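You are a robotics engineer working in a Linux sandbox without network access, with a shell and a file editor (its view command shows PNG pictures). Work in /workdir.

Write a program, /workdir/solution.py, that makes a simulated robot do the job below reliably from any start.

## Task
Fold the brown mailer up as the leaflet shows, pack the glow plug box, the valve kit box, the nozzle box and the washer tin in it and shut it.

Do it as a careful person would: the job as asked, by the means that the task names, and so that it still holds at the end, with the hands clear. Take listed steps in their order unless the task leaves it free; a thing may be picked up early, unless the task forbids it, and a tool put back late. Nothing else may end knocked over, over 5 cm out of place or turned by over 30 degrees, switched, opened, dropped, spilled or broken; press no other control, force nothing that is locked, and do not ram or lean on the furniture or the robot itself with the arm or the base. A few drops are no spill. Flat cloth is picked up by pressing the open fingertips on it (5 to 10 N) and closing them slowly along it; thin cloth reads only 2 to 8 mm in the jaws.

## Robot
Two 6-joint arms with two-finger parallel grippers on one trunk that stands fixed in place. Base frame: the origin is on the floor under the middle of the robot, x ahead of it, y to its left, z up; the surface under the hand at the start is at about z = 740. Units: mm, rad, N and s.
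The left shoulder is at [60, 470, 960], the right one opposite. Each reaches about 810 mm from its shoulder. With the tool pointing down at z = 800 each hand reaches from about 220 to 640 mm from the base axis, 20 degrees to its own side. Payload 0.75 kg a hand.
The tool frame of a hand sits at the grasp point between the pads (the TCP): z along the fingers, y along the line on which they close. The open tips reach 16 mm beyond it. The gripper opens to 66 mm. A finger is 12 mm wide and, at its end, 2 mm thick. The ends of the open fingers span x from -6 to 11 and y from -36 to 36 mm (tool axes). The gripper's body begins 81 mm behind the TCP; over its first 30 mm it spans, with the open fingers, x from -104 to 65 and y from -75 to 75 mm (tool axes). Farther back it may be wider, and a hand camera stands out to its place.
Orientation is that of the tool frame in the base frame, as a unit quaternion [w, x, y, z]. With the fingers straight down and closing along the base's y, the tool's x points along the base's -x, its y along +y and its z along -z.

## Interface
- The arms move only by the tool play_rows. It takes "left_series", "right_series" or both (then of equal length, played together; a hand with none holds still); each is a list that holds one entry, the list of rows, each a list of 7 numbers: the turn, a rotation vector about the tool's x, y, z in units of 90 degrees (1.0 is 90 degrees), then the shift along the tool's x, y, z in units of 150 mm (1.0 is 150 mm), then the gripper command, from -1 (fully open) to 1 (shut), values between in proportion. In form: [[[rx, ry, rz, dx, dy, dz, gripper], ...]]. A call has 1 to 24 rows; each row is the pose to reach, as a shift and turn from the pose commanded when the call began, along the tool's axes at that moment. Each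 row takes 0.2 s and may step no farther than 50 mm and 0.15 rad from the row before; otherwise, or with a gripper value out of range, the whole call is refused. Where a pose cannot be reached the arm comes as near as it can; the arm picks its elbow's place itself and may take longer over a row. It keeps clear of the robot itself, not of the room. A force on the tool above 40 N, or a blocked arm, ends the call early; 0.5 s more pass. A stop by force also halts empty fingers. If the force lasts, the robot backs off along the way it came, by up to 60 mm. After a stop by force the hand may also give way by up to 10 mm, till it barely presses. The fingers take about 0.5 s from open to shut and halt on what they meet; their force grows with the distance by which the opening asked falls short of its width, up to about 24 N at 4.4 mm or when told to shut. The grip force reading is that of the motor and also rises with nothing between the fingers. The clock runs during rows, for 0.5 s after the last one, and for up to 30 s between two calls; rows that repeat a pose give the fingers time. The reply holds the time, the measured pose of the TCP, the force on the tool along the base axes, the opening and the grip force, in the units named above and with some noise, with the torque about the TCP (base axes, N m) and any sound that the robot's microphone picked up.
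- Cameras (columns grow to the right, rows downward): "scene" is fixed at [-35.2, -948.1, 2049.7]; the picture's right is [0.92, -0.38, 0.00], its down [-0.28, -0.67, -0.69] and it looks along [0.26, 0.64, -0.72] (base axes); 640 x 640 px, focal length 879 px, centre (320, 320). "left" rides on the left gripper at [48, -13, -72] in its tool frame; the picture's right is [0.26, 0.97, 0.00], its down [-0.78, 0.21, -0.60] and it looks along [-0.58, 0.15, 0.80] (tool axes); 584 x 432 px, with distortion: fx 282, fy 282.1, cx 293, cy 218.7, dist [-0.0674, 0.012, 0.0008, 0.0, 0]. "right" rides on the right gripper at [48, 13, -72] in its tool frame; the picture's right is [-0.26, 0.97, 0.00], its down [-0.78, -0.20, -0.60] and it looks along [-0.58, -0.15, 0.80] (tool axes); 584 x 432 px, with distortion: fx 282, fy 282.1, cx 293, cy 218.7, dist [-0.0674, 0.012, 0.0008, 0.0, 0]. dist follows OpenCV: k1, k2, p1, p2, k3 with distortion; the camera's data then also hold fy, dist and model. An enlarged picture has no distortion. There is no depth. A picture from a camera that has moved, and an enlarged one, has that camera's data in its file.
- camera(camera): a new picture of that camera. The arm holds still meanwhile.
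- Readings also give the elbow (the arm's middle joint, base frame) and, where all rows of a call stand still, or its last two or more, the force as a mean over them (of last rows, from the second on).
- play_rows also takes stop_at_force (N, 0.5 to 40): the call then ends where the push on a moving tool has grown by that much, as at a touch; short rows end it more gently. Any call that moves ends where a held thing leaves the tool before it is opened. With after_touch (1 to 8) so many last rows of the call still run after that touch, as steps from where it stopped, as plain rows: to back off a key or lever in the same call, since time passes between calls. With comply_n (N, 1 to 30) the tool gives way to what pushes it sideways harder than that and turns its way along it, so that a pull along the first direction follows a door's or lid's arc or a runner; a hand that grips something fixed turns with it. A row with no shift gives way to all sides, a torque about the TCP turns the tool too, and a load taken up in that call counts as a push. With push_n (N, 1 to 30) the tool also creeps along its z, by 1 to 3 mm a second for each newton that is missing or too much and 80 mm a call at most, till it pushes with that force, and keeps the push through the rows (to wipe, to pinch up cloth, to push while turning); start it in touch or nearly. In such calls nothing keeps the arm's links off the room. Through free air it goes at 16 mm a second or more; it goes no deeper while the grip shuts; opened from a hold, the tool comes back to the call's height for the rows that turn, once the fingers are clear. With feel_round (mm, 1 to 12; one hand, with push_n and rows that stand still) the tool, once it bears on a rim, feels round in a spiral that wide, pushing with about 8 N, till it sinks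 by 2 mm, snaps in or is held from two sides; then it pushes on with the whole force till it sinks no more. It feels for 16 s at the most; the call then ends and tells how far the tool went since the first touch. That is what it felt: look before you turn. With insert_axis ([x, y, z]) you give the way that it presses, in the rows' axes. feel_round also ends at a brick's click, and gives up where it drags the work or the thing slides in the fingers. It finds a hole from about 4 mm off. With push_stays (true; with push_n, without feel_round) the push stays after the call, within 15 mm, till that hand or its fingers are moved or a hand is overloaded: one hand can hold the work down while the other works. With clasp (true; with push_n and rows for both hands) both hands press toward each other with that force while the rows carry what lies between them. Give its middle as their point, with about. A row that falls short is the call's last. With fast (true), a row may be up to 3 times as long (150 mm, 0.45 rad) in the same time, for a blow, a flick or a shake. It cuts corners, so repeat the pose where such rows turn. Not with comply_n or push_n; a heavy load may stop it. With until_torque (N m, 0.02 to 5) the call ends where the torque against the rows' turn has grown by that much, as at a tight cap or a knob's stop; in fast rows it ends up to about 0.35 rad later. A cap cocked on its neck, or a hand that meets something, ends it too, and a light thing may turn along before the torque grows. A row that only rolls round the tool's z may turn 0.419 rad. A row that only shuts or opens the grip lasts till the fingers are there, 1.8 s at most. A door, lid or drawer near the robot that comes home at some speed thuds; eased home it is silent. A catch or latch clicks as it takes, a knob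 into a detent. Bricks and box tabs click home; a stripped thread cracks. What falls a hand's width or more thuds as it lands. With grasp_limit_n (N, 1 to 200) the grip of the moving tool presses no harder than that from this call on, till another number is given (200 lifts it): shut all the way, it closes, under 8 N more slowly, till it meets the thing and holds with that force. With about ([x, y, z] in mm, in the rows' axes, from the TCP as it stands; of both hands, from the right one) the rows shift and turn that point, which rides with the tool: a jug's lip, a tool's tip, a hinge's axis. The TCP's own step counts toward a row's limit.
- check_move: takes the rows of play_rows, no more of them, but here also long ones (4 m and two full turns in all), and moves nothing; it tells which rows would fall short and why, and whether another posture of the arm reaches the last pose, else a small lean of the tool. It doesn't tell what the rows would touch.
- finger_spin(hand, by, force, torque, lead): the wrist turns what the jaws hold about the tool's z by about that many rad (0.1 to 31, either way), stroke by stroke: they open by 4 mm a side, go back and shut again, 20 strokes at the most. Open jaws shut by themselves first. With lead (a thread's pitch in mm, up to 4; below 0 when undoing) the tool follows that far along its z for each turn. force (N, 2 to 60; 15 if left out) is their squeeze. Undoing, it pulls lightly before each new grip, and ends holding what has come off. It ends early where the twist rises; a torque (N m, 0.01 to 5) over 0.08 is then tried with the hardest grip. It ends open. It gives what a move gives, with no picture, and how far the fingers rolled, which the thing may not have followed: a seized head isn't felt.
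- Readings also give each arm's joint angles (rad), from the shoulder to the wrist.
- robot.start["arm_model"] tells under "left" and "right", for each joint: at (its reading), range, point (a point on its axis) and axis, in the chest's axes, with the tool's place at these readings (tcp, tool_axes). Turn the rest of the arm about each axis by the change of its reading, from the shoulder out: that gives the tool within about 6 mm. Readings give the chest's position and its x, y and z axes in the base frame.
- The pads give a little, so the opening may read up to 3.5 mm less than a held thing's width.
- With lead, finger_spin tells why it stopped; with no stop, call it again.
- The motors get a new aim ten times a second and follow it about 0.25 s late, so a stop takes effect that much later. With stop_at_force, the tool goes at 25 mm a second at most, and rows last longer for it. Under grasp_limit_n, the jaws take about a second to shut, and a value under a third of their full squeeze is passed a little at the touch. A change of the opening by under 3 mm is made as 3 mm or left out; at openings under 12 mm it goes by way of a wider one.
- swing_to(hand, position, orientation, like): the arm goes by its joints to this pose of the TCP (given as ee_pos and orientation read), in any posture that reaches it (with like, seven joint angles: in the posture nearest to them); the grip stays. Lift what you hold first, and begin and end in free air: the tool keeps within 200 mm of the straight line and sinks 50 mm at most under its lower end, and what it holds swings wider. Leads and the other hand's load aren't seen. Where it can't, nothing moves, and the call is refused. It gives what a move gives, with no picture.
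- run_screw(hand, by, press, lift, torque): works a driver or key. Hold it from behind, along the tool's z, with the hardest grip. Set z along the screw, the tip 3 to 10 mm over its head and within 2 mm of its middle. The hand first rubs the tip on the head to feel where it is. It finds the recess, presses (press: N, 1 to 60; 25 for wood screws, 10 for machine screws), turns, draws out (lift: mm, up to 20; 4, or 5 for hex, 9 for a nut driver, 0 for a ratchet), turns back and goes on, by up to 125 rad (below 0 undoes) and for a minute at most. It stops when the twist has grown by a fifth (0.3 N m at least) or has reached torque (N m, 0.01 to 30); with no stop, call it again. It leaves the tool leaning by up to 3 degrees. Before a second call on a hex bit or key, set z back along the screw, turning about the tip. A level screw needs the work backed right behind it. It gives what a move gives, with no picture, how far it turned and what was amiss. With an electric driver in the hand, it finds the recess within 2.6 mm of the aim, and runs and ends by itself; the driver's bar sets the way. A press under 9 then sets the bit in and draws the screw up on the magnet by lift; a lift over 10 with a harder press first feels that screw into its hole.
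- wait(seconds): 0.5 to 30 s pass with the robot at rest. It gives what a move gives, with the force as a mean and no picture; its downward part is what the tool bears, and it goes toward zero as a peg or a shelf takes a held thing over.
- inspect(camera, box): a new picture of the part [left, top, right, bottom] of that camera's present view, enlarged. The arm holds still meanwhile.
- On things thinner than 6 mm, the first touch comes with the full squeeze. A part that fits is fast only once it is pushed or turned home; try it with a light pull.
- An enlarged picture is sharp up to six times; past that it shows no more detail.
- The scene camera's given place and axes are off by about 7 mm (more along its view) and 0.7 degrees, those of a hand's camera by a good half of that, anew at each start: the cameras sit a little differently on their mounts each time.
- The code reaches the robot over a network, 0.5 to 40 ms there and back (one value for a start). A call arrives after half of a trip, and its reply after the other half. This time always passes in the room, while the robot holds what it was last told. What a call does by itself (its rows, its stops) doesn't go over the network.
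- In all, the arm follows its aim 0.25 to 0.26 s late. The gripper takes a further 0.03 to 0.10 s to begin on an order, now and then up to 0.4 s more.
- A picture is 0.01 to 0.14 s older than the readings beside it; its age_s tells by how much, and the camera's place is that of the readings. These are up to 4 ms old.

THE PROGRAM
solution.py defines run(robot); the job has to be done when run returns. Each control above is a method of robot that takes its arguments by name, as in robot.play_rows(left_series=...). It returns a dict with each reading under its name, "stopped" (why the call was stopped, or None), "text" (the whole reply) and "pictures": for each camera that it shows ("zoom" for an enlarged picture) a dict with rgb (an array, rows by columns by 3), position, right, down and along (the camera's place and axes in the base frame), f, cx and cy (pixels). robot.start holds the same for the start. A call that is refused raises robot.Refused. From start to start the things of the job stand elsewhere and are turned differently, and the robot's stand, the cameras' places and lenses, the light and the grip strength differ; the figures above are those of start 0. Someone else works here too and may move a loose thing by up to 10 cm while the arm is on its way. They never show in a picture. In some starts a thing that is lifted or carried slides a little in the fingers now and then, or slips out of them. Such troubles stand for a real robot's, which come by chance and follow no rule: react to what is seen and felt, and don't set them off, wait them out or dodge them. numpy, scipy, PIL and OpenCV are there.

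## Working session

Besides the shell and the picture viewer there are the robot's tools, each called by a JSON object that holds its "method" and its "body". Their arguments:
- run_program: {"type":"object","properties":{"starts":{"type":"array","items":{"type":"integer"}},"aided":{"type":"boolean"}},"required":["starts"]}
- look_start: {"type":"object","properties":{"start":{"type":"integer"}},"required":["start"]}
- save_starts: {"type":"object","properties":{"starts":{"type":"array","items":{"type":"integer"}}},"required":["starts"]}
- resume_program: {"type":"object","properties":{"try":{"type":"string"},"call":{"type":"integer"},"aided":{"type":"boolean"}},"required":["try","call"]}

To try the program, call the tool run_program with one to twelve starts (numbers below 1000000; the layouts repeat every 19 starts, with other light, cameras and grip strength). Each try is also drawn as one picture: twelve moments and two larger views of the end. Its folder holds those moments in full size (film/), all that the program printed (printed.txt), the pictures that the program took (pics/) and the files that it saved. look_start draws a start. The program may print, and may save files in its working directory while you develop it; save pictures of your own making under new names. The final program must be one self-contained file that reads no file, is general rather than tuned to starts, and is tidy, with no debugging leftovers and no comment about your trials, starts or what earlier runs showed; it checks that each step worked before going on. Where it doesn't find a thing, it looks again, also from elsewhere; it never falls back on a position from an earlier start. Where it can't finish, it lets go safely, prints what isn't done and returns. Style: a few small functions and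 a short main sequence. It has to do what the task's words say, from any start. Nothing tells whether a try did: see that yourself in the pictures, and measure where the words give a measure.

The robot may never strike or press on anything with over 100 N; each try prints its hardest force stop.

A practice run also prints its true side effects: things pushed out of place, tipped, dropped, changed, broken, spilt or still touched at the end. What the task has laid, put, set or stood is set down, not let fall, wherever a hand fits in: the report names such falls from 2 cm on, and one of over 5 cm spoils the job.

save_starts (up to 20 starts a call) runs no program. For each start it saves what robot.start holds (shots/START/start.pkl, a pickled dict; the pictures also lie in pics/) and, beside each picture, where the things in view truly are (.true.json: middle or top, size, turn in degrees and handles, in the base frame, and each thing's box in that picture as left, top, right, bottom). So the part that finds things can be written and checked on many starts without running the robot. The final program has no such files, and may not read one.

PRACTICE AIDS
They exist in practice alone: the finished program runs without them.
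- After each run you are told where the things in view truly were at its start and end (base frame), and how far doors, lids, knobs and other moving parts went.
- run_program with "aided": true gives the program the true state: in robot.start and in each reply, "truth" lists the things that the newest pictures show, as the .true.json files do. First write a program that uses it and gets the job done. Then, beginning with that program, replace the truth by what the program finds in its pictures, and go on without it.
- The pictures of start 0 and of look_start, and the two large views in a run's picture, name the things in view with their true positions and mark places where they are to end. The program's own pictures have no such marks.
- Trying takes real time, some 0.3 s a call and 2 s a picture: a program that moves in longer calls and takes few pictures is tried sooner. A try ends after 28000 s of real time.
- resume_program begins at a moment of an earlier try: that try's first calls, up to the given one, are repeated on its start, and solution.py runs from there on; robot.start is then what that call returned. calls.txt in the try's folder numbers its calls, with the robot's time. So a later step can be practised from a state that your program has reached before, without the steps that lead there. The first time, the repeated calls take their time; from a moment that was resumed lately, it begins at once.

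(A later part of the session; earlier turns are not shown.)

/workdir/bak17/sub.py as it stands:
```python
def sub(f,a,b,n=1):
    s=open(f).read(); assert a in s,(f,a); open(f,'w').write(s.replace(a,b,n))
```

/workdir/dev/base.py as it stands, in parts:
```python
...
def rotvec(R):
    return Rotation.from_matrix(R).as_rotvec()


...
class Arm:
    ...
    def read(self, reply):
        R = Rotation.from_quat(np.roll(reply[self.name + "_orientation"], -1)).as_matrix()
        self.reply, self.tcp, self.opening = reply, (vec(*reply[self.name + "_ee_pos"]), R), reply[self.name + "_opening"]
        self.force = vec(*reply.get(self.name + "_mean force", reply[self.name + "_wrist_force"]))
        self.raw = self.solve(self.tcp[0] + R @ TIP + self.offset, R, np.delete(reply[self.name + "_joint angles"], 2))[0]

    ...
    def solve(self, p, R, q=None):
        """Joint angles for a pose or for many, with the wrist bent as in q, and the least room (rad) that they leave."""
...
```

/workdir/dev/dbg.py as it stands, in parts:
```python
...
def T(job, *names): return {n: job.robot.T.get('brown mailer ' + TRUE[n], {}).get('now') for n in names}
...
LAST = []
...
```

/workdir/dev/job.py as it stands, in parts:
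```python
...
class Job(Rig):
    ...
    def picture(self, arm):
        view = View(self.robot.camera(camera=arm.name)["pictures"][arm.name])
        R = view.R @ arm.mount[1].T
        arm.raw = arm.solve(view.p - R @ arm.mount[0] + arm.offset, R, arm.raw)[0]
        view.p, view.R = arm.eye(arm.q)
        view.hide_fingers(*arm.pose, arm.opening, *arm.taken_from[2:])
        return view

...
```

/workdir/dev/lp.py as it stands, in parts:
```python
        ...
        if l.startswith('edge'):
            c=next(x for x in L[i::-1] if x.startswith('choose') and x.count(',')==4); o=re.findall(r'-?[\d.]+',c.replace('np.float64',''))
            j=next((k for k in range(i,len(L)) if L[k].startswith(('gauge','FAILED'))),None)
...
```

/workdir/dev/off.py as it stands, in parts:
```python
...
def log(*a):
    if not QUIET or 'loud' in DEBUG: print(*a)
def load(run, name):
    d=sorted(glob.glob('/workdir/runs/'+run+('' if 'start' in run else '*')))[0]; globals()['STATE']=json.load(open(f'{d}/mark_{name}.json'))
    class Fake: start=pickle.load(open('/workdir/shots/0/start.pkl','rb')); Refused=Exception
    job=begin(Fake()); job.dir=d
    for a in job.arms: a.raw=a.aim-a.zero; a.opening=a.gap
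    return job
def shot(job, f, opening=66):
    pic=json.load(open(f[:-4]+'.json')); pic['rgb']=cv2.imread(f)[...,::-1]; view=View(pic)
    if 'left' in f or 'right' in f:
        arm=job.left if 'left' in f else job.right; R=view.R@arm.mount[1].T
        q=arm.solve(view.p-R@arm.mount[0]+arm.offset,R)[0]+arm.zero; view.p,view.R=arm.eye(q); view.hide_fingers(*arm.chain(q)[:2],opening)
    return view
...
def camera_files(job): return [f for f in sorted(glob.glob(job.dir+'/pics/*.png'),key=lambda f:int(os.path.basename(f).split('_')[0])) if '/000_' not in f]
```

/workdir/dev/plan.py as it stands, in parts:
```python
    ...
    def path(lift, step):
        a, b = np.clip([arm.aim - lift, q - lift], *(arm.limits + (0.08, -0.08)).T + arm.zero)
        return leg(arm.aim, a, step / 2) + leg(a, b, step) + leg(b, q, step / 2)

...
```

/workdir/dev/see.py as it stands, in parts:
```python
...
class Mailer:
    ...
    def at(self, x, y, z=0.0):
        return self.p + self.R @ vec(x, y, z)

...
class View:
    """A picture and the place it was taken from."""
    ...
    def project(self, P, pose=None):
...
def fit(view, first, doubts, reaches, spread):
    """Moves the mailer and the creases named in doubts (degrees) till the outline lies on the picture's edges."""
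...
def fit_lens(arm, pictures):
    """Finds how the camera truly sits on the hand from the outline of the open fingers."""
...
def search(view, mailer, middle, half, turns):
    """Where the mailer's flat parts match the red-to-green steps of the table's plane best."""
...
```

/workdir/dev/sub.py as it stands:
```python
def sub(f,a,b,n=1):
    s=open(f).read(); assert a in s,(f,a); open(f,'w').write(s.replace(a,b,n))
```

```bash
cd /workdir/dev; cat ov.py; ls ../runs/107_start111/ | tr '\n' ' '; ls ../runs/107_start111/film; cat see.py
```

```text
# ov.py run cols scale call,call,...
import sys,glob,cv2,numpy as np
d=sorted(glob.glob('/workdir/runs/'+(sys.argv[1] if sys.argv[1]!='last' else '*')))[-1]
fs=sorted(glob.glob(d+'/ov_*.jpg')); cols=int(sys.argv[2]); s=float(sys.argv[3]); num=lambda f:int(f.split('ov_')[1][:-4])
if len(sys.argv)>4: fs=[min(fs,key=lambda f:abs(num(f)-int(i))) for i in sys.argv[4].split(',')]
ims=[cv2.putText(cv2.resize(cv2.imread(f),(int(584*s),int(432*s)),interpolation=cv2.INTER_AREA),f.split('ov_')[1][:-4],(3,14),0,.5,(0,255,255)) for f in fs]
while len(ims)%cols: ims.append(ims[0]*0)
cv2.imwrite('/workdir/pics/m.png',np.vstack([np.hstack(ims[i:i+cols]) for i in range(0,len(ims),cols)])); print([num(f) for f in fs])
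calls.txt film film.png log.txt mark_33.json mark_43.json mark_45.json mark_47.json mark_49.json mark_61.json mark_63.json mark_65.json mark_78.json mark_80.json mark_82.json mark_93.json mark_s0.json ov_005.jpg ov_007.jpg ov_009.jpg ov_011.jpg ov_013.jpg ov_015.jpg ov_017.jpg ov_020.jpg ov_022.jpg ov_024.jpg ov_026.jpg ov_028.jpg ov_030.jpg ov_032.jpg ov_035.jpg ov_049.jpg ov_051.jpg ov_065.jpg ov_067.jpg ov_082.jpg ov_084.jpg pics printed.txt solution.py 00_0s.png
01_10s.png
02_23s.png
03_40s.png
04_51s.png
05_65s.png
06_76s.png
07_90s.png
08_100s.png
09_120s.png
10_134s.png
11_135s.png


def panels():
    """The blank's panels: parent, a point on the crease, the way from the crease to the far edge, and the outline."""
    def both(half):
        return half + [(x, -y) for x, y in half[::-1]]

    found = {"base": (None, (0, 0), (1, 0), both([(-54, 93), (54, 93)])),
             "front": ("base", (-54, 0), (-1, 0), both([(-112, 11), (-112, 91), (-54, 91)])),
             "back": ("base", (54, 0), (1, 0), both([(54, 91), (112, 91)])),
             "lid": ("back", (112, 0), (1, 0), both([(112, 83), (217, 83)])),
             "flap": ("lid", (217, 0), (1, 0), both([(217, 78), (250, 78), (263, 73), (268.5, 60)]))}
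    ear = [(57, 90), (57, 141.5), (94, 141.5), (108, 116), (109.5, 90)]
    for s, side in ((1, "L"), (-1, "R")):
        for name, parent, x, y, outline in (
                ("front ear", "front", -83, 90, [(-x, y) for x, y in ear]), ("back ear", "back", 83, 90, ear),
                ("wing", "lid", 175, 82, [(113, 82), (121, 101), (132, 113), (145, 124), (158, 132), (193, 132), (209.5, 82)]),
                ("outer", "base", 0, 93, [(-55.5, 93), (-55.5, 151), (55.5, 151), (55.5, 93)]),
                ("top", "outer" + side, 0, 151, [(-55.5, 151), (-52, 158), (52, 158), (55.5, 151)]),
                ("inner", "top" + side, 0, 158, [(-51.5, 158), (-49, 216.5), (49, 216.5), (51.5, 158)])):
            found[name + side] = (parent, (x, s * y), (0, s), [(x, s * y) for x, y in outline])
    return {name: (parent, vec(*at, 1.5), vec(*way, 0), cv2.convexHull(np.array(outline, "f4"))[:, 0].astype(float))
            for name, (parent, at, way, outline) in found.items()}


def rims(step=4):
    """Points along every panel's outline, with the outward direction and the panel's number."""
    rows = []
    for k, (_, _, _, outline) in enumerate(PANELS.values()):
        for a, b in zip(outline, np.roll(outline, -1, 0)):
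            length = np.linalg.norm(b - a)
            t, n = (b - a) / length, max(1, int((length - 3) / step))
            rows += [(*(a + t * (1.5 + f * (length - 3))), 1.5, t[1], -t[0], 0, k) for f in (np.arange(n) + 0.5) / n]
    rows = np.array(rows)
    x, y = np.abs(rows[:, :2]).T
    rows = rows[~((rows[:, 0] < -111) & (y < 13) | (y > 216) & (x > 15) & (x < 41))]
    return rows[:, :3], rows[:, 3:6], rows[:, 6].astype(int)


PANELS = panels()
NAMES = list(PANELS)
RIM, RIM_OUT, RIM_PANEL = rims()


def width(name):
    """How far a panel reaches from its crease."""
    _, at, way, outline = PANELS[name]
    return ((outline - at[:2]) @ way[:2]).max()


class Mailer:
    """The place and axes of the mailer's base and the angle of each crease."""

    def __init__(self, p, R, angles=None):
        self.p, self.R, self.angles = p, R, dict(angles or dict.fromkeys(NAMES, 0.0))

    @property
    def bearing(self):
        return np.degrees(np.arctan2(self.R[1, 0], self.R[0, 0]))

    def at(self, x, y, z=0.0):
        return self.p + self.R @ vec(x, y, z)

    def levelled(self):
        return Mailer(vec(*self.p[:2], TABLE), Rz(self.bearing), self.angles)

    def bent(self, changes):
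        """The mailer with other angles at some creases, and shifted or turned by the changes dx, dy and turn."""
        angles = {**self.angles, **changes}
        return Mailer(self.p + vec(angles.pop("dx", 0), angles.pop("dy", 0), 0), Rz(angles.pop("turn", 0)) @ self.R, angles)

    def frames(self):
        """For each panel the turn and shift that take it from the flat blank into the room."""
        found = {"base": (self.R, self.at(0, 0))}
        folds = turn([cross(way, UP) * np.radians(self.angles[name]) for name, (_, _, way, _) in PANELS.items()])
        for E, (name, (parent, crease, _, _)) in zip(folds[1:], list(PANELS.items())[1:]):
            R, t = found[parent]
            found[name] = (R @ E, t + R @ (crease - E @ crease))
        return np.array([f[0] for f in found.values()]), np.array([f[1] for f in found.values()])

    def frame(self, name):
        """A panel's point on its crease and its axes: away from the crease, along it, and out of the inner face."""
        parent, at, way, _ = PANELS[name]
        R, t = (a[NAMES.index(name)] for a in self.frames())
        return R @ at + t, R @ np.c_[way, cross(UP, way), UP]

    def rim(self, eye):
        """The outline points on the faces turned to the eye, their outward directions and the faces' normals."""
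        R, t = (a[RIM_PANEL] for a in self.frames())
        P, normal = np.einsum("nij,nj->ni", R, RIM) + t, R[:, :, 2]
        normal = normal * np.sign(((eye - P) * normal).sum(1))[:, None]
        return P + 1.5 * normal, np.einsum("nij,nj->ni", R, RIM_OUT), normal

    def meets(self, eye, P):
        """How far along the lines of sight through P the first panel lies (1 is at P)."""
        first = np.full(len(P), np.inf)
        for R, t, (_, _, _, outline) in zip(*self.frames(), PANELS.values()):
            e, d = (eye - t) @ R, (P - eye) @ R
            f = (1.5 + 1.5 * np.sign(e[2]) - e[2]) / (d[:, 2] + 1e-9)
            hit, side = (e + f[:, None] * d)[:, None, :2] - outline, np.roll(outline, -1, 0) - outline
            inside = (side[:, 0] * hit[..., 1] - side[:, 1] * hit[..., 0] > 0).all(1) & (f > 0)
            first = np.where(inside, np.minimum(first, f), first)
        return first


class View:
    """A picture and the place it was taken from."""

    def __init__(self, picture, pose=None):
        self.picture = picture
        axes = Rotation.from_matrix(np.c_[picture["right"], picture["down"], picture["along"]]).as_matrix()
        self.p, self.R = pose or (vec(*picture["position"]), axes)
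        self.rgb = cv2.GaussianBlur(picture["rgb"].astype("f4"), (0, 0), 0.7) + 8
        self.red = np.clip(np.log(self.rgb[..., 0] / self.rgb[..., 1]), -0.2, 0.25)
        glare = np.clip((self.rgb[..., 0] - 245) / 12, 0, 1) * np.clip((255 - self.rgb[..., 2]) / 25, 0, 1)
        self.red = np.where(glare > 0, np.maximum(self.red, 0.2 * glare), self.red).astype("f4")
        self.free = np.ones(self.red.shape, "f4")

    def project(self, P, pose=None):
        p, R = pose or (self.p, self.R)
        c, C = self.picture, (P - p) @ R
        x, y = C[..., 0] / np.maximum(C[..., 2], 1), C[..., 1] / np.maximum(C[..., 2], 1)
        k1, k2, p1, p2, k3 = c.get("dist", np.zeros(5))
        r = np.minimum(x * x + y * y, 3)
        f = 1 + r * (k1 + r * (k2 + r * k3))
        x, y = x * f + 2 * p1 * x * y + p2 * (r + 2 * x * x), y * f + p1 * (r + 2 * y * y) + 2 * p2 * x * y
        return np.stack([c["cx"] + c["f"] * x - 0.5, c["cy"] + c.get("fy", c["f"]) * y - 0.5], -1)

    def hide_fingers(self, p, R, opening, *held):
        for corners in [(FINGER + vec(0, opening / 2, 0)) * (1, s, 1) for s in (1, -1)] + list(held):
            hull = cv2.convexHull(self.project(p + corners @ R.T).clip(-3000, 3000).astype("i4"))
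            cv2.fillConvexPoly(self.free, hull, 0)
        self.free = cv2.erode(self.free, np.ones((17, 17)))

    def chart(self, middle, half, cell, z=TABLE):
        """The pixels that show a square of the level plane z; rows run along x and columns along y."""
        g = np.arange(-half, half, cell)
        return self.project(np.stack(np.broadcast_arrays(middle[0] + g[:, None], middle[1] + g, z), -1))


def sample(image, uv):
    uv = np.asarray(uv, "f4").reshape(len(uv), -1, 2)
    return cv2.remap(image, uv[..., 0], uv[..., 1], cv2.INTER_LINEAR)


def largest(mask):
    labels = ndimage.label(mask)[0]
    return labels == 1 + np.bincount(labels.ravel(), minlength=2)[1:].argmax()


def visible(view, mailer, among=slice(None)):
    """Which outline points can be seen, and which of them stand against something else than card."""
    P, out, normal = (a[among] for a in mailer.rim(view.p))
    ray = (P - view.p) / np.linalg.norm(P - view.p, axis=1)[:, None]
    slant = -(ray * normal).sum(1)
    seen = (sample(view.free, view.project(P))[:, 0] > 0.99) & (mailer.meets(view.p, P) > 0.985) & (slant > 0.15)
    behind = mailer.meets(view.p, P + out * (4 / np.maximum(slant, 0.4))[:, None])
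    return seen & (behind > 1.04), np.isinf(behind)


def edges(view, mailer, reach):
    """Searches across the outline for the picture's edge: its pixels, their normals and how clear it is."""
    seen, clear = visible(view, mailer)
    index = np.flatnonzero(seen & (clear | (reach <= 4)))
    P, out, normal = (a[index] for a in mailer.rim(view.p))
    if len(index) < 5:
        return index, P[:, :2], P[:, :2], np.zeros(len(index))
    uv = view.project(P)
    t = view.project(P + cross(out, normal)) - uv
    n = t[:, ::-1] * (1, -1) / np.linalg.norm(t, axis=1)[:, None]
    n *= np.sign((n * (view.project(P + out) - uv)).sum(1))[:, None]
    s = np.arange(-reach - 3.5, reach + 3.6, 0.5)
    line = uv[:, None] + s[:, None] * n[:, None]
    rgb, red, free, s = sample(view.rgb, line), sample(view.red, line), sample(view.free, line), s[7:-7]
    a, b = rgb[:, 5:-9], rgb[:, 9:-5]
    step = np.linalg.norm(a - b, axis=2) / (np.linalg.norm(rgb[:, 2:-12] + rgb[:, 12:-2], axis=2) + 100) * 2
    gate = np.where(clear[index, None], np.clip((red[:, :-14] - red[:, 14:]) / 0.2, 0, 1), 0.6)
    score = step * gate * free[:, :-14] * free[:, 14:] * (1 - 0.3 * (s / reach) ** 2)
    i, k = np.arange(len(index)), score.argmax(1).clip(1, len(s) - 2)
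    bend = np.minimum(step[i, k - 1] - 2 * step[i, k] + step[i, k + 1], -1e-6)
    shift = s[k] + np.clip(0.25 * (step[i, k - 1] - step[i, k + 1]) / bend, -0.3, 0.3)
    return index, uv + shift[:, None] * n, n, np.clip(score[i, k] / 0.06 - 0.6, 0, 1)


def settle(misses, x, weight, noise):
    """A robust Gauss-Newton step on parameters of unit spread; gives them, the misses that remain and the spread that does."""
    e = misses(x)
    J = np.stack([(misses(x + d) - e) / 1e-3 for d in np.eye(len(x)) * 1e-3], 1)
    for _ in range(4):
        w = weight / (1 + (e / noise) ** 2) ** 2 / (2 * noise) ** 2
        doubt = np.linalg.inv(J.T @ (J * w[:, None]) + np.eye(len(x)))
        d = -doubt @ (J.T @ (w * e) + x)
        x, e = x + d, e + J @ d
    return x, e, np.sqrt(np.diag(doubt))


def fit(view, first, doubts, reaches, spread):
    """Moves the mailer and the creases named in doubts (degrees) till the outline lies on the picture's edges."""
    spread = np.r_[spread, list(doubts.values())]
    x = np.zeros(len(spread))

    def model(x):
        x = x * spread
        angles = {**first.angles, **{name: first.angles[name] + d for name, d in zip(doubts, x[6:])}}
        return Mailer(first.p + x[:3], turn(x[3:6]) @ first.R, angles)

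    for reach in reaches:
        index, uv, n, weight = edges(view, model(x), reach)
        x, e, doubt = settle(lambda x: ((view.project(model(x).rim(view.p)[0][index]) - uv) * n).sum(1), x, weight, max(reach / 4, 0.6))
    view.matched = (index, (weight > 0.3) & (np.abs(e) < 1.5))
    mailer = model(x)
    mailer.doubts = dict(zip(doubts, (doubt * spread)[6:]))
    return mailer, view.matched[1].sum() / max(len(index), 30)


def fit_lens(arm, pictures):
    """Finds how the camera truly sits on the hand from the outline of the open fingers."""
    view = View({**pictures[0], "rgb": np.max([p["rgb"] for p in pictures], 0)})
    lines = (((-5, 0, 0), (10, 0, 0), 0.15, 0.85), ((5, 2.4, 0), (0.21, 0.4, -1), 2, 30), ((-5, 0, 0), (-0.35, 0.09, -1), 2, 30))
    P, along = np.array([[(vec(*p) + vec(0, arm.opening / 2, 0) + k * vec(*d)) * (1, s, 1), vec(*d) * (1, s, 1)]
                         for s in (1, -1) for p, d, a, b in lines for k in np.linspace(a, b, 9)]).transpose(1, 0, 2)
    lens, found = lambda x: (arm.mount[0] + arm.mount[1] @ x[:3] * 4, turn(x[3:] * 0.005) @ arm.mount[1]), []
    for x in vec(*product((0, -1.5, 1.5), (0, -1.5, 1.5), (0, -2, 2), [0], [0], [0])):
        for reach in (25, 15, 8, 4, 3, 2):
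            uv = view.project(P, lens(x))
            n = (view.project(P + along / 10, lens(x)) - uv)[:, ::-1] * (1, -1)
            n *= (np.sign((n * (uv - uv.reshape(2, -1, 2).mean(1).repeat(27, 0))).sum(1)) / np.linalg.norm(n, axis=1))[:, None]
            s = np.arange(-reach - 1, reach + 1.1, 0.25)
            light = sample(view.rgb, uv[:, None] + s[:, None] * n[:, None]).max(2)
            rise = light[:, 8:] - light[:, :-8]
            uv = uv + s[4:-4][rise.argmax(1), None] * n
            x, e, _ = settle(lambda x: ((view.project(P, lens(x)) - uv) * n).sum(1), x, rise.max(1) > 15, max(reach / 4, 0.4))
        found.append(((1 / (1 + e * e)).mean(), lens(x)))
    share, arm.lens = max(found + [(0.6, arm.lens)], key=lambda f: f[0]); LAST[:] = [share]


def search(view, mailer, middle, half, turns):
    """Where the mailer's flat parts match the red-to-green steps of the table's plane best."""
    uv = view.chart(middle, half + 300, 4, TABLE + 3)
    chart, known = sample(view.red, uv), sample(view.free, uv)
    chart = cv2.GaussianBlur((np.where(np.abs(chart) > 0.249, 0.1, chart) * known).astype("f4"), (0, 0), 1.2)
    level, sky, best = Mailer(np.zeros(3), np.eye(3), mailer.angles), vec(0, 0, 1e5), (-np.inf,)
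    P, out, _ = level.rim(sky)
    lone = np.isinf(level.meets(sky, P + 7 * out)) & (P[:, 2] < 6)
    for angle in turns:
        pattern = np.zeros((151, 151), "f4")
        for sign in (1, -1):
            np.add.at(pattern, tuple(np.round(((P - sign * 7 * out)[lone] @ Rz(angle).T)[:, :2] / 4 + 75).astype(int).T), sign)
        match = cv2.matchTemplate(chart, pattern, cv2.TM_CCORR)
        i, j = np.unravel_index(match.argmax(), match.shape)
        best = max(best, (match[i, j], middle[0] - half + 4 * i, middle[1] - half + 4 * j, angle))
    return Mailer(vec(*best[1:3], TABLE), Rz(best[3]), mailer.angles)


def overlap(views, first, doubts):
    """Changes what is named in doubts till the mailer covers the most card, and the least else, in the pictures."""
    def model(x):
        return first.bent({name: np.clip(first.angles[name] + d, 0, 125) if name in NAMES else d for name, d in zip(doubts, x * spread)})

    def worth(x):
        corners, total = [np.insert(panel[3], 2, 1.5, 1) @ R.T + t for panel, R, t in zip(PANELS.values(), *model(x).frames())], 0
        for view, card in zip(views, cards):
            mask = np.zeros(card.shape, "u1")
            for part in np.split(view.project(np.vstack(corners)), np.cumsum([len(c) for c in corners[:-1]])):
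                cv2.fillConvexPoly(mask, ((part - 1) * 16 / 3).clip(-1e5, 1e5).astype("i4"), 1, shift=4)
            total += (card * mask).sum()
        return total - 25 * x @ x

    cards = [cv2.resize(((view.red - 0.08) / 0.05).clip(-1, 1) * view.free, None, fx=1 / 3, fy=1 / 3, interpolation=cv2.INTER_AREA) for view in views]
    spread, chance = vec(*doubts.values()), np.random.default_rng(0)
    x, scatter = np.zeros(len(doubts)), np.eye(len(doubts))
    for _ in range(16):
        best = np.array(sorted(chance.multivariate_normal(x, scatter, 70), key=worth)[-10:])
        x, scatter = best.mean(0), 0.45 * scatter + 0.055 * (best - x).T @ (best - x)
    return model(x)
```

```bash
cd /workdir/dev; python3 ov.py 107_start111 3 0.8 20,22,24,26,28,30,32,35,49
```

```text
[20, 22, 24, 26, 28, 30, 32, 35, 49]
```

View /workdir/pics/m.png

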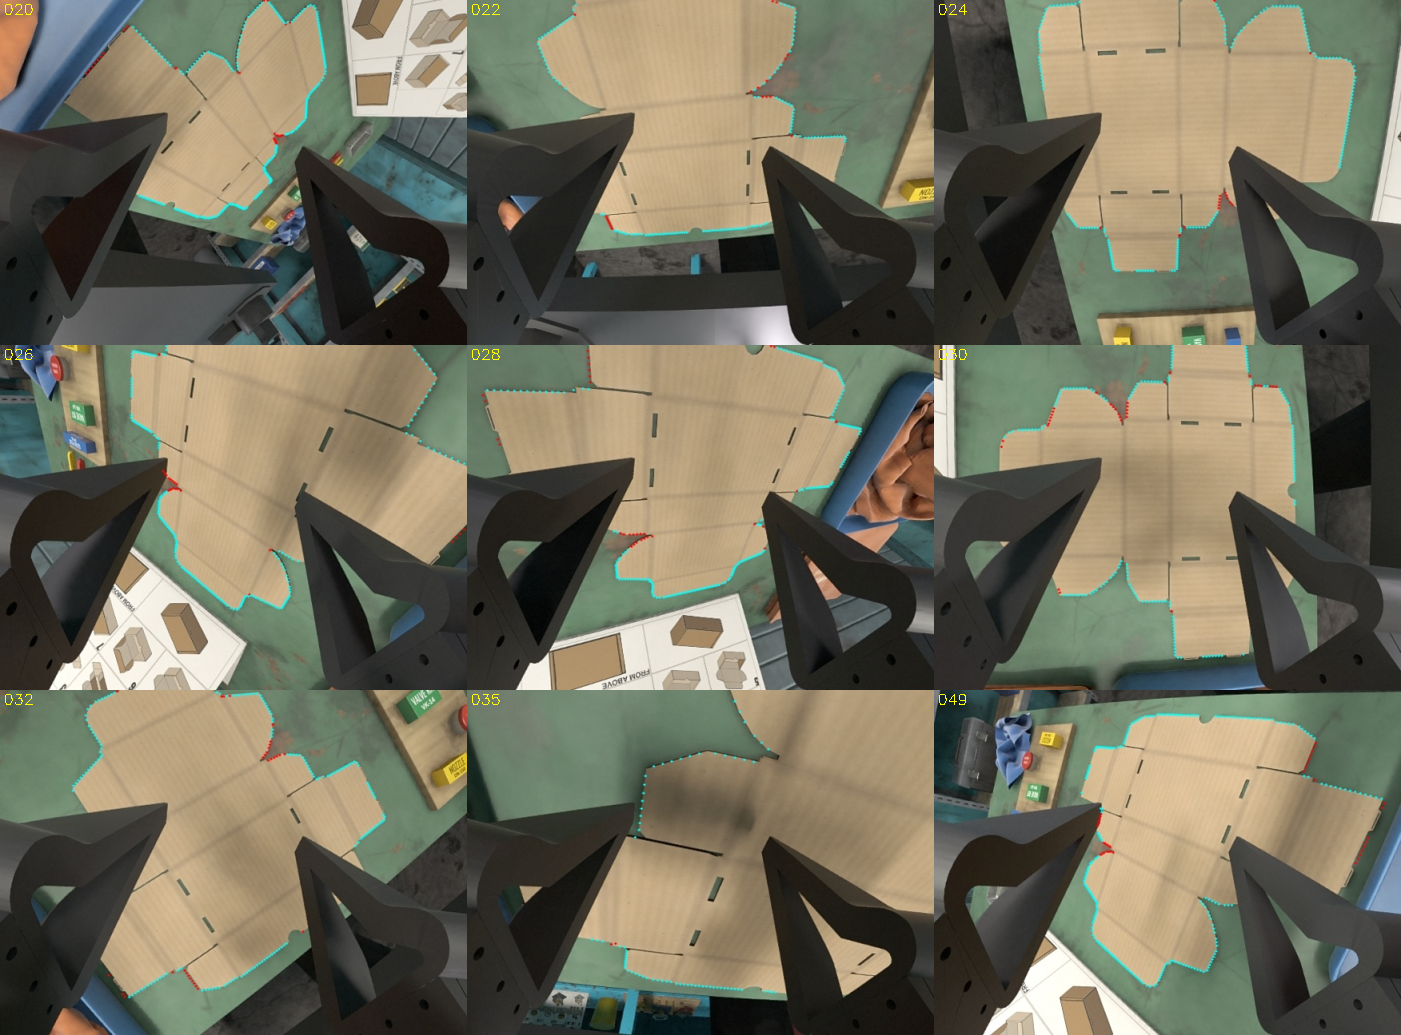

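```bash
cd /workdir/dev; cat off.py; ls ../runs/107_start111/pics | head -30 | tr '\n' ' '; cd ../runs; for d in 095* 096* 106* 107*; do echo -n "${d#*start}: "; awk '/^cal/{gsub(/.*\] +-?[0-9.]+ +/,"",$0); last=$1} /^lens/{printf "%s %s%s%s%s | ", last, $2,$3,$4,$5}' <(sed -E 's/ \[[^]]*\]$//' <(grep ^cal $d/log.txt) | sed -n '7p;14p' | sed 's/$/\nlens/'); grep -E "^(lens|offset)" $d/log.txt | tr '\n' ' '; grep -m1 landed $d/log.txt; done | sed -E 's/ +/ /g'
```

```text
# offline: the program's parts with the state of a mark, and a run's pictures as views
import os; os.environ['OMP_NUM_THREADS']=os.environ['OPENBLAS_NUM_THREADS']='1'
import glob, json, pickle, sys
D='/workdir/dev/'
for f_ in ('base.py','see.py','job.py','plan.py','fold.py','sides.py','items.py','pack.py','lid.py','place.py','main.py','dbg.py'):
    if os.path.exists(D+f_): exec(compile(open(D+f_).read(),f_,'exec'))
def log(*a):
    if not QUIET or 'loud' in DEBUG: print(*a)
def load(run, name):
    d=sorted(glob.glob('/workdir/runs/'+run+('' if 'start' in run else '*')))[0]; globals()['STATE']=json.load(open(f'{d}/mark_{name}.json'))
    class Fake: start=pickle.load(open('/workdir/shots/0/start.pkl','rb')); Refused=Exception
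    job=begin(Fake()); job.dir=d
    for a in job.arms: a.raw=a.aim-a.zero; a.opening=a.gap
    return job
def shot(job, f, opening=66):
    pic=json.load(open(f[:-4]+'.json')); pic['rgb']=cv2.imread(f)[...,::-1]; view=View(pic)
    if 'left' in f or 'right' in f:
        arm=job.left if 'left' in f else job.right; R=view.R@arm.mount[1].T
        q=arm.solve(view.p-R@arm.mount[0]+arm.offset,R)[0]+arm.zero; view.p,view.R=arm.eye(q); view.hide_fingers(*arm.chain(q)[:2],opening)
    return view
def files(job, pat='*'): return [f for f in sorted(glob.glob(job.dir+'/pics/'+pat+'.png')) if '/000_' not in f]
def camera_files(job): return [f for f in sorted(glob.glob(job.dir+'/pics/*.png'),key=lambda f:int(os.path.basename(f).split('_')[0])) if '/000_' not in f]
000_left.json 000_left.png 000_right.json 000_right.png 000_scene.json 000_scene.png 003_scene.json 003_scene.png 005_right.json 005_right.png 007_right.json 007_right.png 010_right.json 010_right.png 012_right.json 012_right.png 014_right.json 014_right.png 017_right.json 017_right.png 019_right.json 019_right.png 023_left.json 023_left.png 025_left.json 025_left.png 028_left.json 028_left.png 030_left.json 030_left.png 34: 0.6 | lens [ 0.6 -0.1 0.9] lens [ 2.4 1.1 -4.5] offset [ 8.9 12. 0. ] 35: 3.5 | 2.4 | lens [-3.4 1.5 1.7] lens [ 1.4 -2.2 -6. ] offset [2. 8.9 0. ] 36: 1.4 | 2.5 | lens [ 0.1 -4.6 1.8] lens [-4.2 -0.7 3.5] offset [10.5 -2.3 0. ] 37: 2.2 | 4.3 | lens [-2.8 2.3 0.5] lens [-4.9 0.9 1. ] offset [-15. -6.3 0. ] 38: 2.4 | 3.2 | lens [ 1.7 1.2 -3.9] lens [-5.2 1.1 7.3] offset [-14.1 -5.7 0. ] 39: 3.0 | 3.5 | lens [-3.5 0.1 -4.9] lens [ 3.9 -0.6 -2.4] offset [39. -3.9 0. ] 40: 2.8 | 3.6 | lens [0.7 0.5 0. ] lens [ 3. -2. -3.3] offset [-19.4 -2.5 0. ] 43: 2.7 | 3.4 | lens [-1.3 1.4 -2.8] lens [ 0.2 0.6 -6.9]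 offset [ 1.9 -9.6 0. ] 44: 2.8 | 1.9 | lens [ 0.5 -0.2 3.5] lens [-3.8 0.2 1.6] offset [25.3 -7.7 0. ] 47: 2.0 | 2.9 | lens [ 4.6 2.5 -4.5] lens [-1.7 -1. 1.6] offset [-11.8 -0.4 0. ] 50: 2.8 | 3.0 | lens [-2.3 -2.3 0.9] lens [ 2.1 1.2 -2.1] offset [-9.7 5.7 0. ] 51: 0.4 | 2.6 | lens [-4.9 4. -3.1] lens [-3.5 -1.7 4.6] offset [ 3.4 -8.1 0. ] 53: 0.7 | lens [ 3. 5.2 -3. ] lens [ 0.2 0.5 -0.2] offset [11.2 15.6 0. ] 55: 3.2 | 2.4 | lens [-4.1 0.4 -4. ] lens [-1.1 -4. -1.6] offset [12.2 -4.1 0. ] 57: 4.1 | 3.0 | lens [-6.4 1.1 -3.3] lens [-2.4 3. 7.2] offset [-19.2 -6.2 0. ] 58: 0.1 | lens [ 6.7 4.1 -4.4] lens [ 0.7 -0.4 -1.2] offset [43. -3.7 0. ] 59: 2.1 | 3.6 | lens [-1.1 1. -1.6] lens [1.3 1.8 1.9] offset [-19. -2.5 0. ] 60: 3.4 | 3.7 | lens [ 1.4 -3.9 -4.8] lens [ 1.2 -0.6 5.9] offset [-2.6 -0.2 0. ] 61: 1.2 | 3.7 | lens [ 1.2 -0.7 -3. ] lens [2.9 1.8 0.4] offset [6.7 2.7 0. ] 62: 2.6 | 2.4 | lens [ 1.8 4.1 -0.9] lens [-5.9 3. 3.4] offset [ 0.9 -9.5 0. ] 64: 3.1 | 3.7 | lens [-3.6 -1.9 8.8] lens [-2. 4.5 1.4] offset [1.1 0.9 0. ] 68: 2.8 | 3.5 | lens [ 0.3 -0.1 -3.2] lens [ 4.3 -3.4 -6.3] offset [ 2.4 -15.3 0. ] 69: 2.1 | 4.1 | lens [-5.2 1.9 3.8] lens [ 1. -2.3 -1.4] offset [-9. 7.8 0. ] 70: 0.6 | 14.3 | lens [-4. 2. -2.3] lens [ 1.1 1.4 -0.4] lens [-4. 2. -2.4] lens [ 2.5 -1.5 1.9] offset [-14.9 -43.1 0. ] 100: 2.1 | 3.5 | lens [-1.8 1.9 0.1] lens [ 1.4 -1. 0.3] offset [ 2.2 -8.6 0. ] landed -0.5 [-0.1 -0.4 7.6]
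102: 1.5 | 5.5 | lens [ 0.4 -0.1 2.3] lens [-2.8 5. 3.4] offset [0. 8. 0.] landed -2.9 [-2. 1.5 8.4]
103: 0.0 | lens [-6.6 2.5 -3.3] lens [ 0.8 -2.4 4.1] offset [-17.1 16.6 0. ] landed -3.2 [1.4 0.6 4.7]
105: 2.8 | 4.1 | lens [ 2.4 2.5 -4.4] lens [-0.9 -1.1 1.8] offset [-21.1 -2.8 0. ] landed -0.2 [-0.6 1.3 7.9]
107: 2.0 | 2.9 | lens [-0.7 0.9 -2.8] lens [-2.7 -2.4 3.4] offset [-9. 5.1 0. ] landed -2.9 [-3.7 1.3 9. ]
108: 0.7 | 3.0 | lens [-2.1 -0. 2.8] lens [-3.8 -0.9 1. ] offset [ 3.1 -5.6 0. ] landed -0.8 [-4.5 0.6 10.3]
90: 4.5 | 2.9 | lens [1.6 2.6 0.1] lens [ 7.7 8. -2.1] offset [-20.3 2.5 0. ] landed -0.9 [-8.1 5.2 13.7]
91: 3.1 | 4.7 | lens [-1.3 0.4 0.2] lens [2.4 3.1 2.5] offset [11.6 14.2 0. ] landed -2.0 [-0.4 0.7 6.4]
95: 3.5 | 3.2 | lens [-0.6 -1.8 -0. ] lens [-6.3 -1.5 1.4] offset [-18.7 -6.5 0. ] landed -1.2 [-0.9 0.8 7. ]
96: 3.1 | 3.5 | lens [-0.8 -1.3 -0.6] lens [ 6.8 -1.5 -4.5] offset [38. -4.8 0. ] landed -3.4 [0.4 0.7 8.1]
97: 2.3 | 3.0 | lens [-7.1 -3. 2.9] lens [-0.3 -2. 2.3] offset [-19.2 -0.2 0. ] landed -1.9 [-1.7 1.5 9.4]
99: 1.9 | 2.6 | lens [-4.2 -5.7 4.7] lens [ 0. -0.1 -1.5] offset [9.6 2.1 0. ] landed -2.5 [-3.2 -0.3 7.9]
110: 1.8 | lens [-0.6 -0.3 -2.5] lens [ 2.4 4.4 -0.6] offset [ 5.9 13.5 0. ] landed 0.3 [-0.6 2. 8.3]
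111: 4.5 | 10.3 | lens [-5.3 -1.4 -0.5] lens [ 2.9 -1.2 1.2] offset [-6.4 1.8 0. ] landed -4.3 [-11.4 7.5 29.7]
112: 1.2 | 2.5 | lens [ 1.2 -2. -5.7] lens [-4.1 0.6 1.3] offset [15.5 -4.3 0. ] landed -1.4 [-4.8 1. 9.2]
113: 2.9 | 2.8 | lens [-0.4 -3.6 -0.5] lens [-4.5 0.6 5.2] offset [-13.9 -8.2 0. ] landed -0.0 [-1.2 1.4 7.1]
114: 5.2 | 3.0 | lens [-7.3 -1.7 2.3] lens [-2.6 2.1 0.9] offset [-18.2 -3. 0. ] landed -1.6 [-6.3 2.8 9.2]
115: 2.4 | 3.8 | lens [ 2. -1.7 -1.8] lens [ 1.4 -0.8 -0.4] offset [42.7 -4.4 0. ] landed -1.6 [-2.2 1.3 7.8]
117: 2.6 | 4.4 | lens [-0.7 -0.3 6.9] lens [6.1 5.3 0.1] offset [ 0.6 -0.8 0. ] landed 1.1 [-7.9 4.2 16.4]
118: 0.0 | lens [-2.6 4.2 -5.7] lens [-1.3 0.5 1.5] offset [ 3.3 -5.4 0. ] landed -1.1 [-6. 0.7 9.2]
119: 3.5 | 3.7 | lens [-0.5 3.7 0.8] lens [ 1.3 -2.7 -5.9] offset [-2.4 -5.8 0. ] landed -2.1 [-1.5 1.8 8.2]
120: 1.8 | 2.5 | lens [ 2. -2.6 -4.1] lens [-2.8 6.2 4. ] offset [27.2 -8.1 0. ] landed -1.0 [-0.8 1. 6.3]
123: 2.3 | 2.3 | lens [-0.3 2.8 0.4] lens [1. 1.5 1.8] offset [-11.3 -2.8 0. ] landed 0.2 [-0.6 1.6 7. ]
125: 4.1 | 5.0 | lens [-3.2 0.3 -5.5] lens [1.9 0.1 0.4] offset [ 7. -11.1 0. ] landed -1.9 [-4.4 2.7 11.6]
```

```bash
cd /workdir/dev; cat > c1.py <<'E'
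from off import *
import off
def sights_of(job, arm):
    out=[]
    fs=[f for f in camera_files(job) if arm.name in f][:7]
    for f in fs:
        view=shot(job,f); pic=View(view.picture); R=pic.R@arm.mount[1].T
        raw=arm.solve(pic.p-R@arm.mount[0]+arm.offset,R)[0]
        rough=search(view,job.mailer,job.mailer.p,140,job.mailer.bearing+np.arange(-12,13,1.5))
        seen,quality=fit(view,rough,{},(24,16,10,6,4,3,2),(20,20,15,.06,.06,.06))
        out.append((raw,view.R.T@(seen.at(50,0)-view.p),view.R.T@seen.R))
        print(os.path.basename(f),round(quality,2),view.matched[1].sum(),np.round(raw,2),'dp',seen.at(50,0)-job.mailer.at(50,0),'dr',rotvec(seen.R@job.mailer.R.T)*1000)
    return out
if __name__=='__main__':
  np.set_printoptions(precision=2)
  for run in sys.argv[1:]:
    job=load(run,'s0'); print(run, job.left.zero*1000, job.mailer.p, open(job.dir+'/log.txt').readline()[:40]); sights_of(job,job.left)
E
python3 c1.py 107_start111 095_start35 107_start125 107_start117
```

```text
107_start111 [ 15.55 -38.24  20.66 -40.07   4.47  85.26] [373.99 132.45 740.01]    #1 x=375 y=136 z=741 yaw=2 nox=348 no
023_left.png 0.92 257 [ 0.14 -0.2   2.38  0.79  0.55 -2.89] dp [ 0.96 -6.37 -1.87] dr [ -3.59 -11.55   3.5 ]
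025_left.png 0.85 139 [ 0.66  0.92  0.56  0.03  1.63 -2.87] dp [-4.08  2.09  0.34] dr [-13.65  -7.49  -6.98]
028_left.png 0.93 186 [ 0.82  0.72  0.93 -0.18  1.77 -1.07] dp [-1.03  2.62 -0.45] dr [ -6.57 -18.92  -1.  ]
030_left.png 0.89 186 [ 0.36  0.12  2.18  0.94  0.8  -0.32] dp [ 2.39 -3.68 -1.4 ] dr [-5.27 -9.14  4.04]
033_left.png 0.87 195 [ 1.05  0.93  0.67 -0.14  1.85  0.91] dp [5.09 8.18 2.01] dr [-27.12 -13.37  -0.65]
035_left.png 0.84 163 [0.41 0.34 1.7  0.79 0.97 1.32] dp [-3.08 -1.89 -2.73] dr [-17.27  -3.34   3.35]
037_left.png 0.85 159 [0.62 0.1  2.06 0.32 0.36 2.75] dp [ 0.02  0.03 -2.37] dr [-12.41  -5.85  -3.09]
095_start35 [ -1.1    3.07  -2.63 -41.67   6.42  66.82] [379.75 142.49 739.99]    #1 x=375 y=135 z=741 yaw=2 nox=348 no
023_left.png 0.88 129 [ 0.65  0.85  0.68  0.01  1.61 -2.84] dp [-0.72  0.09 -0.68] dr [-1.91  8.18 -9.48]
025_left.png 0.93 186 [ 1.09  0.61  1.25 -0.58  1.52 -1.26] dp [ 0.98 -0.14 -0.14] dr [-5.35 -6.73  2.28]
027_left.png 0.88 141 [ 0.31  0.14  2.22  1.    0.82 -0.76] dp [ 0.26 -0.56  0.55] dr [-0.57 -2.54  7.01]
030_left.png 0.88 157 [0.84 0.9  0.59 0.06 2.   0.43] dp [ 0.77  0.15 -0.78] dr [-5.93 -6.9  -0.22]
032_left.png 0.9 150 [0.69 0.2  1.8  0.37 0.94 0.8 ] dp [-0.54 -1.16 -0.14] dr [ 2.55 -3.43  2.22]
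034_left.png 0.92 185 [ 1.06  0.96  0.6  -0.3   1.67  2.37] dp [0.47 0.97 0.97] dr [-6.88  2.04 -1.62]
037_left.png 0.81 148 [0.63 0.05 2.1  0.34 0.34 2.75] dp [-1.17  0.29 -0.36] dr [ 5.71  4.63 -1.51]
107_start125 [ -5.93  -0.45  -2.76  50.28 -14.13  65.87] [354.59 143.9  739.98]    #1 x=353 y=149 z=741 yaw=12 nox=379 n
023_left.png 0.88 145 [ 0.94  0.7   1.   -0.35  1.51 -2.86] dp [ 0.37  1.13 -0.04] dr [  7.86   5.6  -12.48]
025_left.png 0.88 160 [ 0.47  0.03  2.1   0.12  0.72 -2.11] dp [ 0.5  -1.76  1.55] dr [-3.56  0.77  7.99]
027_left.png 0.92 195 [ 0.83  0.5   1.29 -0.27  1.64 -0.98] dp [-0.6   1.15 -0.36] dr [20.39 -2.06  0.71]
030_left.png 0.89 173 [ 0.31 -0.02  2.34  0.87  0.86 -0.42] dp [-0.18 -0.29 -0.48] dr [ 3.24 -2.5   3.41]
032_left.png 0.93 169 [ 0.88  0.75  0.89 -0.02  1.86  0.81] dp [-0.28  0.13 -1.02] dr [ 1.82 -9.82 -3.72]
034_left.png 0.84 169 [0.33 0.25 1.84 0.72 1.   1.58] dp [-0.18 -1.05  0.44] dr [-11.93  -0.83  10.49]
037_left.png 0.97 171 [ 1.01  0.37  1.55 -0.38  1.07  2.82] dp [0.29 0.38 0.49] dr [ -3.84 -16.35  -9.31]
107_start117 [ -3.48  -6.13   3.72  47.59 -29.18  41.01] [407.15 205.45 739.99]    #1 x=403 y=209 z=741 yaw=22 nox=419 n
023_left.png 0.95 199 [ 0.99  0.76  1.07 -0.65  1.5  -2.74] dp [-2.03  1.68 -1.31] dr [ 8.02 -4.27 -1.13]
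025_left.png 0.95 180 [ 0.01  0.12  2.23  0.78  1.02 -0.91] dp [ 2.35 -2.1   2.93] dr [13.14 -9.86 15.99]
028_left.png 0.96 219 [ 0.96  0.31  1.74 -0.69  1.35 -0.93] dp [-1.09 -2.31 -1.13] dr [-2.63 -8.19 -4.94]
030_left.png 0.94 175 [ 0.99  0.92  0.8  -0.42  2.    0.55] dp [ 2.32  0.3  -0.19] dr [ -1.25 -15.19 -14.37]
032_left.png 0.85 170 [ 0.71 -0.    2.15 -0.01  0.68  0.98] dp [ 1.5   1.56 -0.91] dr [  9.79 -17.46   5.13]
035_left.png 0.95 192 [ 0.88  0.7   1.08 -0.4   1.44  2.65] dp [-0.81  1.55  0.88] dr [ 1.29 -3.55 -2.76]
037_left.png 0.94 164 [0.1  0.05 2.27 0.95 0.51 2.72] dp [-1.06 -1.63  0.53] dr [-0.24  4.09  3.38]
```

```bash
cd /workdir/dev; cat > c2.py <<'E'
from off import *
import off, inspect
src=open('see.py').read(); src=src[src.index('def fit_lens'):src.index('def search')]
src=src.replace("LAST[:] = [share]","LAST[:] = [share, found, view, P]")
exec(src, vars(off))
ims=[]
for run in sys.argv[1:]:
    job=load(run,'s0'); arm=job.left; arm.opening=65.9; arm.lens=arm.mount
    pics=[shot(job,f).picture for f in camera_files(job) if arm.name in f][:7]
    off.fit_lens(arm,pics); share,found,view,P=LAST
    print(run, round(share,2), arm.lens[0]-arm.mount[0], sorted({(round(s,2),tuple(np.round(l[0]-arm.mount[0]).tolist())) for s,l in found})[::-1][:5])
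    im=np.ascontiguousarray(view.picture['rgb'][...,::-1]); im=cv2.resize(im,None,fx=2,fy=2)
    for u,v in view.project(P,arm.lens): cv2.circle(im,(int((u+.5)*32),int((v+.5)*32)),24,(0,0,255),-1,cv2.LINE_AA,4)
    ims.append(im[220:620,150:1050])
cv2.imwrite('/workdir/pics/m.png',np.vstack(ims))
E
python3 c2.py 107_start111 096_start70 107_start125 | sed 's/np.float64//g'
```

```text
107_start111 0.64 [ 2.9 -1.3  1.2] [((0.64), (3.0, -1.0, 1.0)), ((0.63), (3.0, -1.0, 1.0)), ((0.57), (4.0, 2.0, 1.0)), ((0.57), (2.0, -4.0, 0.0)), ((0.56), (2.0, -4.0, 0.0))]
096_start70 0.6 [ 1.1  1.3 -0.4] [((0.6), (1.0, 1.0, -0.0)), ((0.58), (4.0, -1.0, -2.0)), ((0.57), (2.0, 1.0, 0.0)), ((0.56), (2.0, 2.0, 0.0)), ((0.56), (2.0, 1.0, 0.0))]
107_start125 0.93 [1.8 0.2 0.7] [((0.93), (2.0, 0.0, 1.0)), ((0.92), (2.0, 0.0, 1.0))]
```

View /workdir/pics/m.png

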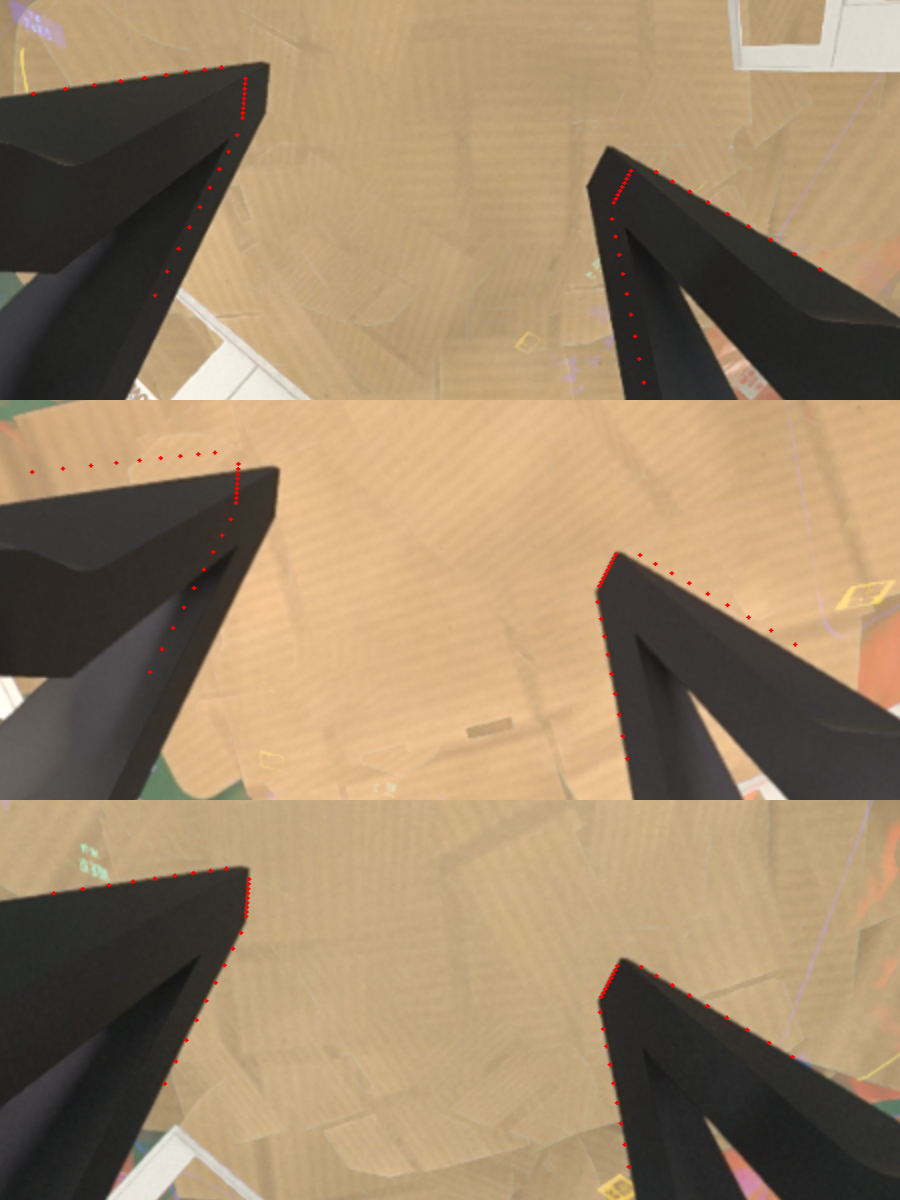

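```bash
cd /workdir/dev; cp -r /workdir/dev /workdir/bak18 ; python3 - <<'E'
from sub import sub
sub('see.py',"arm.mount[1] @ x[:3] * 4, turn","arm.mount[1] @ (x[:3] * (5, 5, 9)), turn")
sub('see.py',"product((0, -1.5, 1.5), (0, -1.5, 1.5), (0, -2, 2), [0], [0], [0])","product((0, -1.2, 1.2), (0, -1.2, 1.2), (0, -1.2, 1.2), [0], [0], [0])")
sub('see.py',"found.append(((1 / (1 + e * e)).mean(), lens(x)))","found.append((((rise.max(1) > 15) / (1 + e * e)).mean(), lens(x)))")
E
cat > c3.py <<'E'
from off import *
import off
for d in sorted(sum([glob.glob('/workdir/runs/'+r+'*') for r in sys.argv[1:]],[])):
    run=os.path.basename(d)
    if not os.path.exists(d+'/mark_s0.json'): print(run,'none'); continue
    job=load(run,'s0'); print(run[4:],end=' ')
    for arm in job.arms:
        arm.opening=65.9; old=arm.lens; arm.lens=arm.mount
        pics=[shot(job,f).picture for f in [f for f in camera_files(job) if arm.name in f][:7]]
        fit_lens(arm,pics); print('%.2f'%LAST[0], '%4.1f'%np.linalg.norm(arm.lens[0]-old[0]), '%5.1f'%((arm.lens[0]-arm.mount[0])@arm.mount[1][:,2]), end=' | ')
    print()
E
(python3 c3.py 095 096 > /tmp/a.txt &  python3 c3.py 106 107 > /tmp/b.txt; wait); paste /tmp/a.txt /tmp/b.txt
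```

```text
start34 0.93  0.1  -4.7 | 0.92  0.2   0.6 | 	start100 0.94  0.2  -0.6 | 0.93  0.2   0.9 | 
start35 0.93  0.0  -6.0 | 0.94  0.0   3.1 | 	start102 0.91  0.1   5.2 | 0.94  0.2   1.8 | 
start36 0.92  0.1   5.2 | 0.91  0.1   2.1 | 	start103 0.89  0.1   2.6 | 0.94  0.2   0.9 | 
start37 0.93  0.1   3.8 | 0.89  0.0   1.7 | 	start105 0.90  0.3   2.1 | 0.94  0.3  -5.0 | 
start38 0.92  0.2   9.1 | 0.91  0.1  -4.2 | 	start107 0.94  0.1   4.0 | 0.94  0.0  -1.9 | 
start39 0.91  0.1  -4.3 | 0.93  0.1  -1.9 | 	start108 0.91  0.2   3.1 | 0.78  0.1   3.6 | 
start40 0.90  0.1  -4.5 | 0.89  0.1  -0.4 | 	start90 0.92  0.2  -4.8 | 0.91  0.2  -1.1 | 
start43 0.91  0.1  -5.6 | 0.93  0.0  -1.7 | 	start91 0.91  0.1   1.3 | 0.88  0.2   1.0 | 
start44 0.88  0.1   3.6 | 0.87  0.0   2.6 | 	start95 0.90  0.2   4.7 | 0.93  0.2   0.8 | 
start47 0.89  0.1   2.2 | 0.92  0.1  -6.8 | 	start96 0.95  0.3  -7.5 | 0.91  0.3   0.5 | 
start50 0.87  0.3  -2.4 | 0.91  0.3   2.7 | 	start97 0.91  0.2   1.9 | 0.93  0.2   7.1 | 
start51 0.81  0.3   5.7 | 0.88  0.1  -0.1 | 	start99 0.90  0.1  -1.2 | 0.91  3.9  10.5 | 
start53 0.91  0.0  -0.2 | 0.92  0.0  -4.9 | 	start110 0.93  0.1  -1.1 | 0.94  0.2  -1.5 | 
start55 0.94  0.1  -1.1 | 0.96  0.1  -0.8 | 	start111 0.94 15.0 -15.2 | 0.91  0.2   3.1 | 
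start57 0.92  0.2   7.8 | 0.94  0.2   1.0 | 	start112 0.92  0.3   3.9 | 0.92  0.2  -4.7 | 
start58 0.93  0.1  -1.4 | 0.90  0.1  -8.1 | 	start113 0.92  0.0   6.9 | 0.88  0.1   0.4 | 
start59 0.93  0.1   1.2 | 0.93  0.2  -0.6 | 	start114 0.89  0.0   2.5 | 0.94  1.6   7.7 | 
start60 0.93  0.0   4.0 | 0.91  0.1  -4.1 | 	start115 0.90  0.2  -1.0 | 0.92  0.2  -2.2 | 
start61 0.91  0.1  -1.0 | 0.91  0.1  -2.8 | 	start117 0.90  0.2  -2.4 | 0.90  1.4   7.3 | 
start62 0.88  0.3   6.8 | 0.92  0.4  -2.0 | 	start118 0.94  0.4   2.4 | 0.93  0.3  -3.5 | 
start64 0.96  0.0   3.0 | 0.92  0.1   9.5 | 	start119 0.94  0.0  -5.8 | 0.68  0.0   0.4 | 
start68 0.93  0.1  -8.1 | 0.90  0.1  -2.8 | 	start120 0.92  0.3   6.0 | 0.90  0.1  -3.9 | 
start69 0.90  0.0  -2.0 | 0.94  0.0   5.8 | 	start123 0.91  0.2   1.3 | 0.91  0.2   0.2 | 
start70 0.90 12.7 -12.4 | 0.80  0.1   0.2 | 	start125 0.93  0.3  -0.4 | 0.90  0.3  -2.2 | 
```

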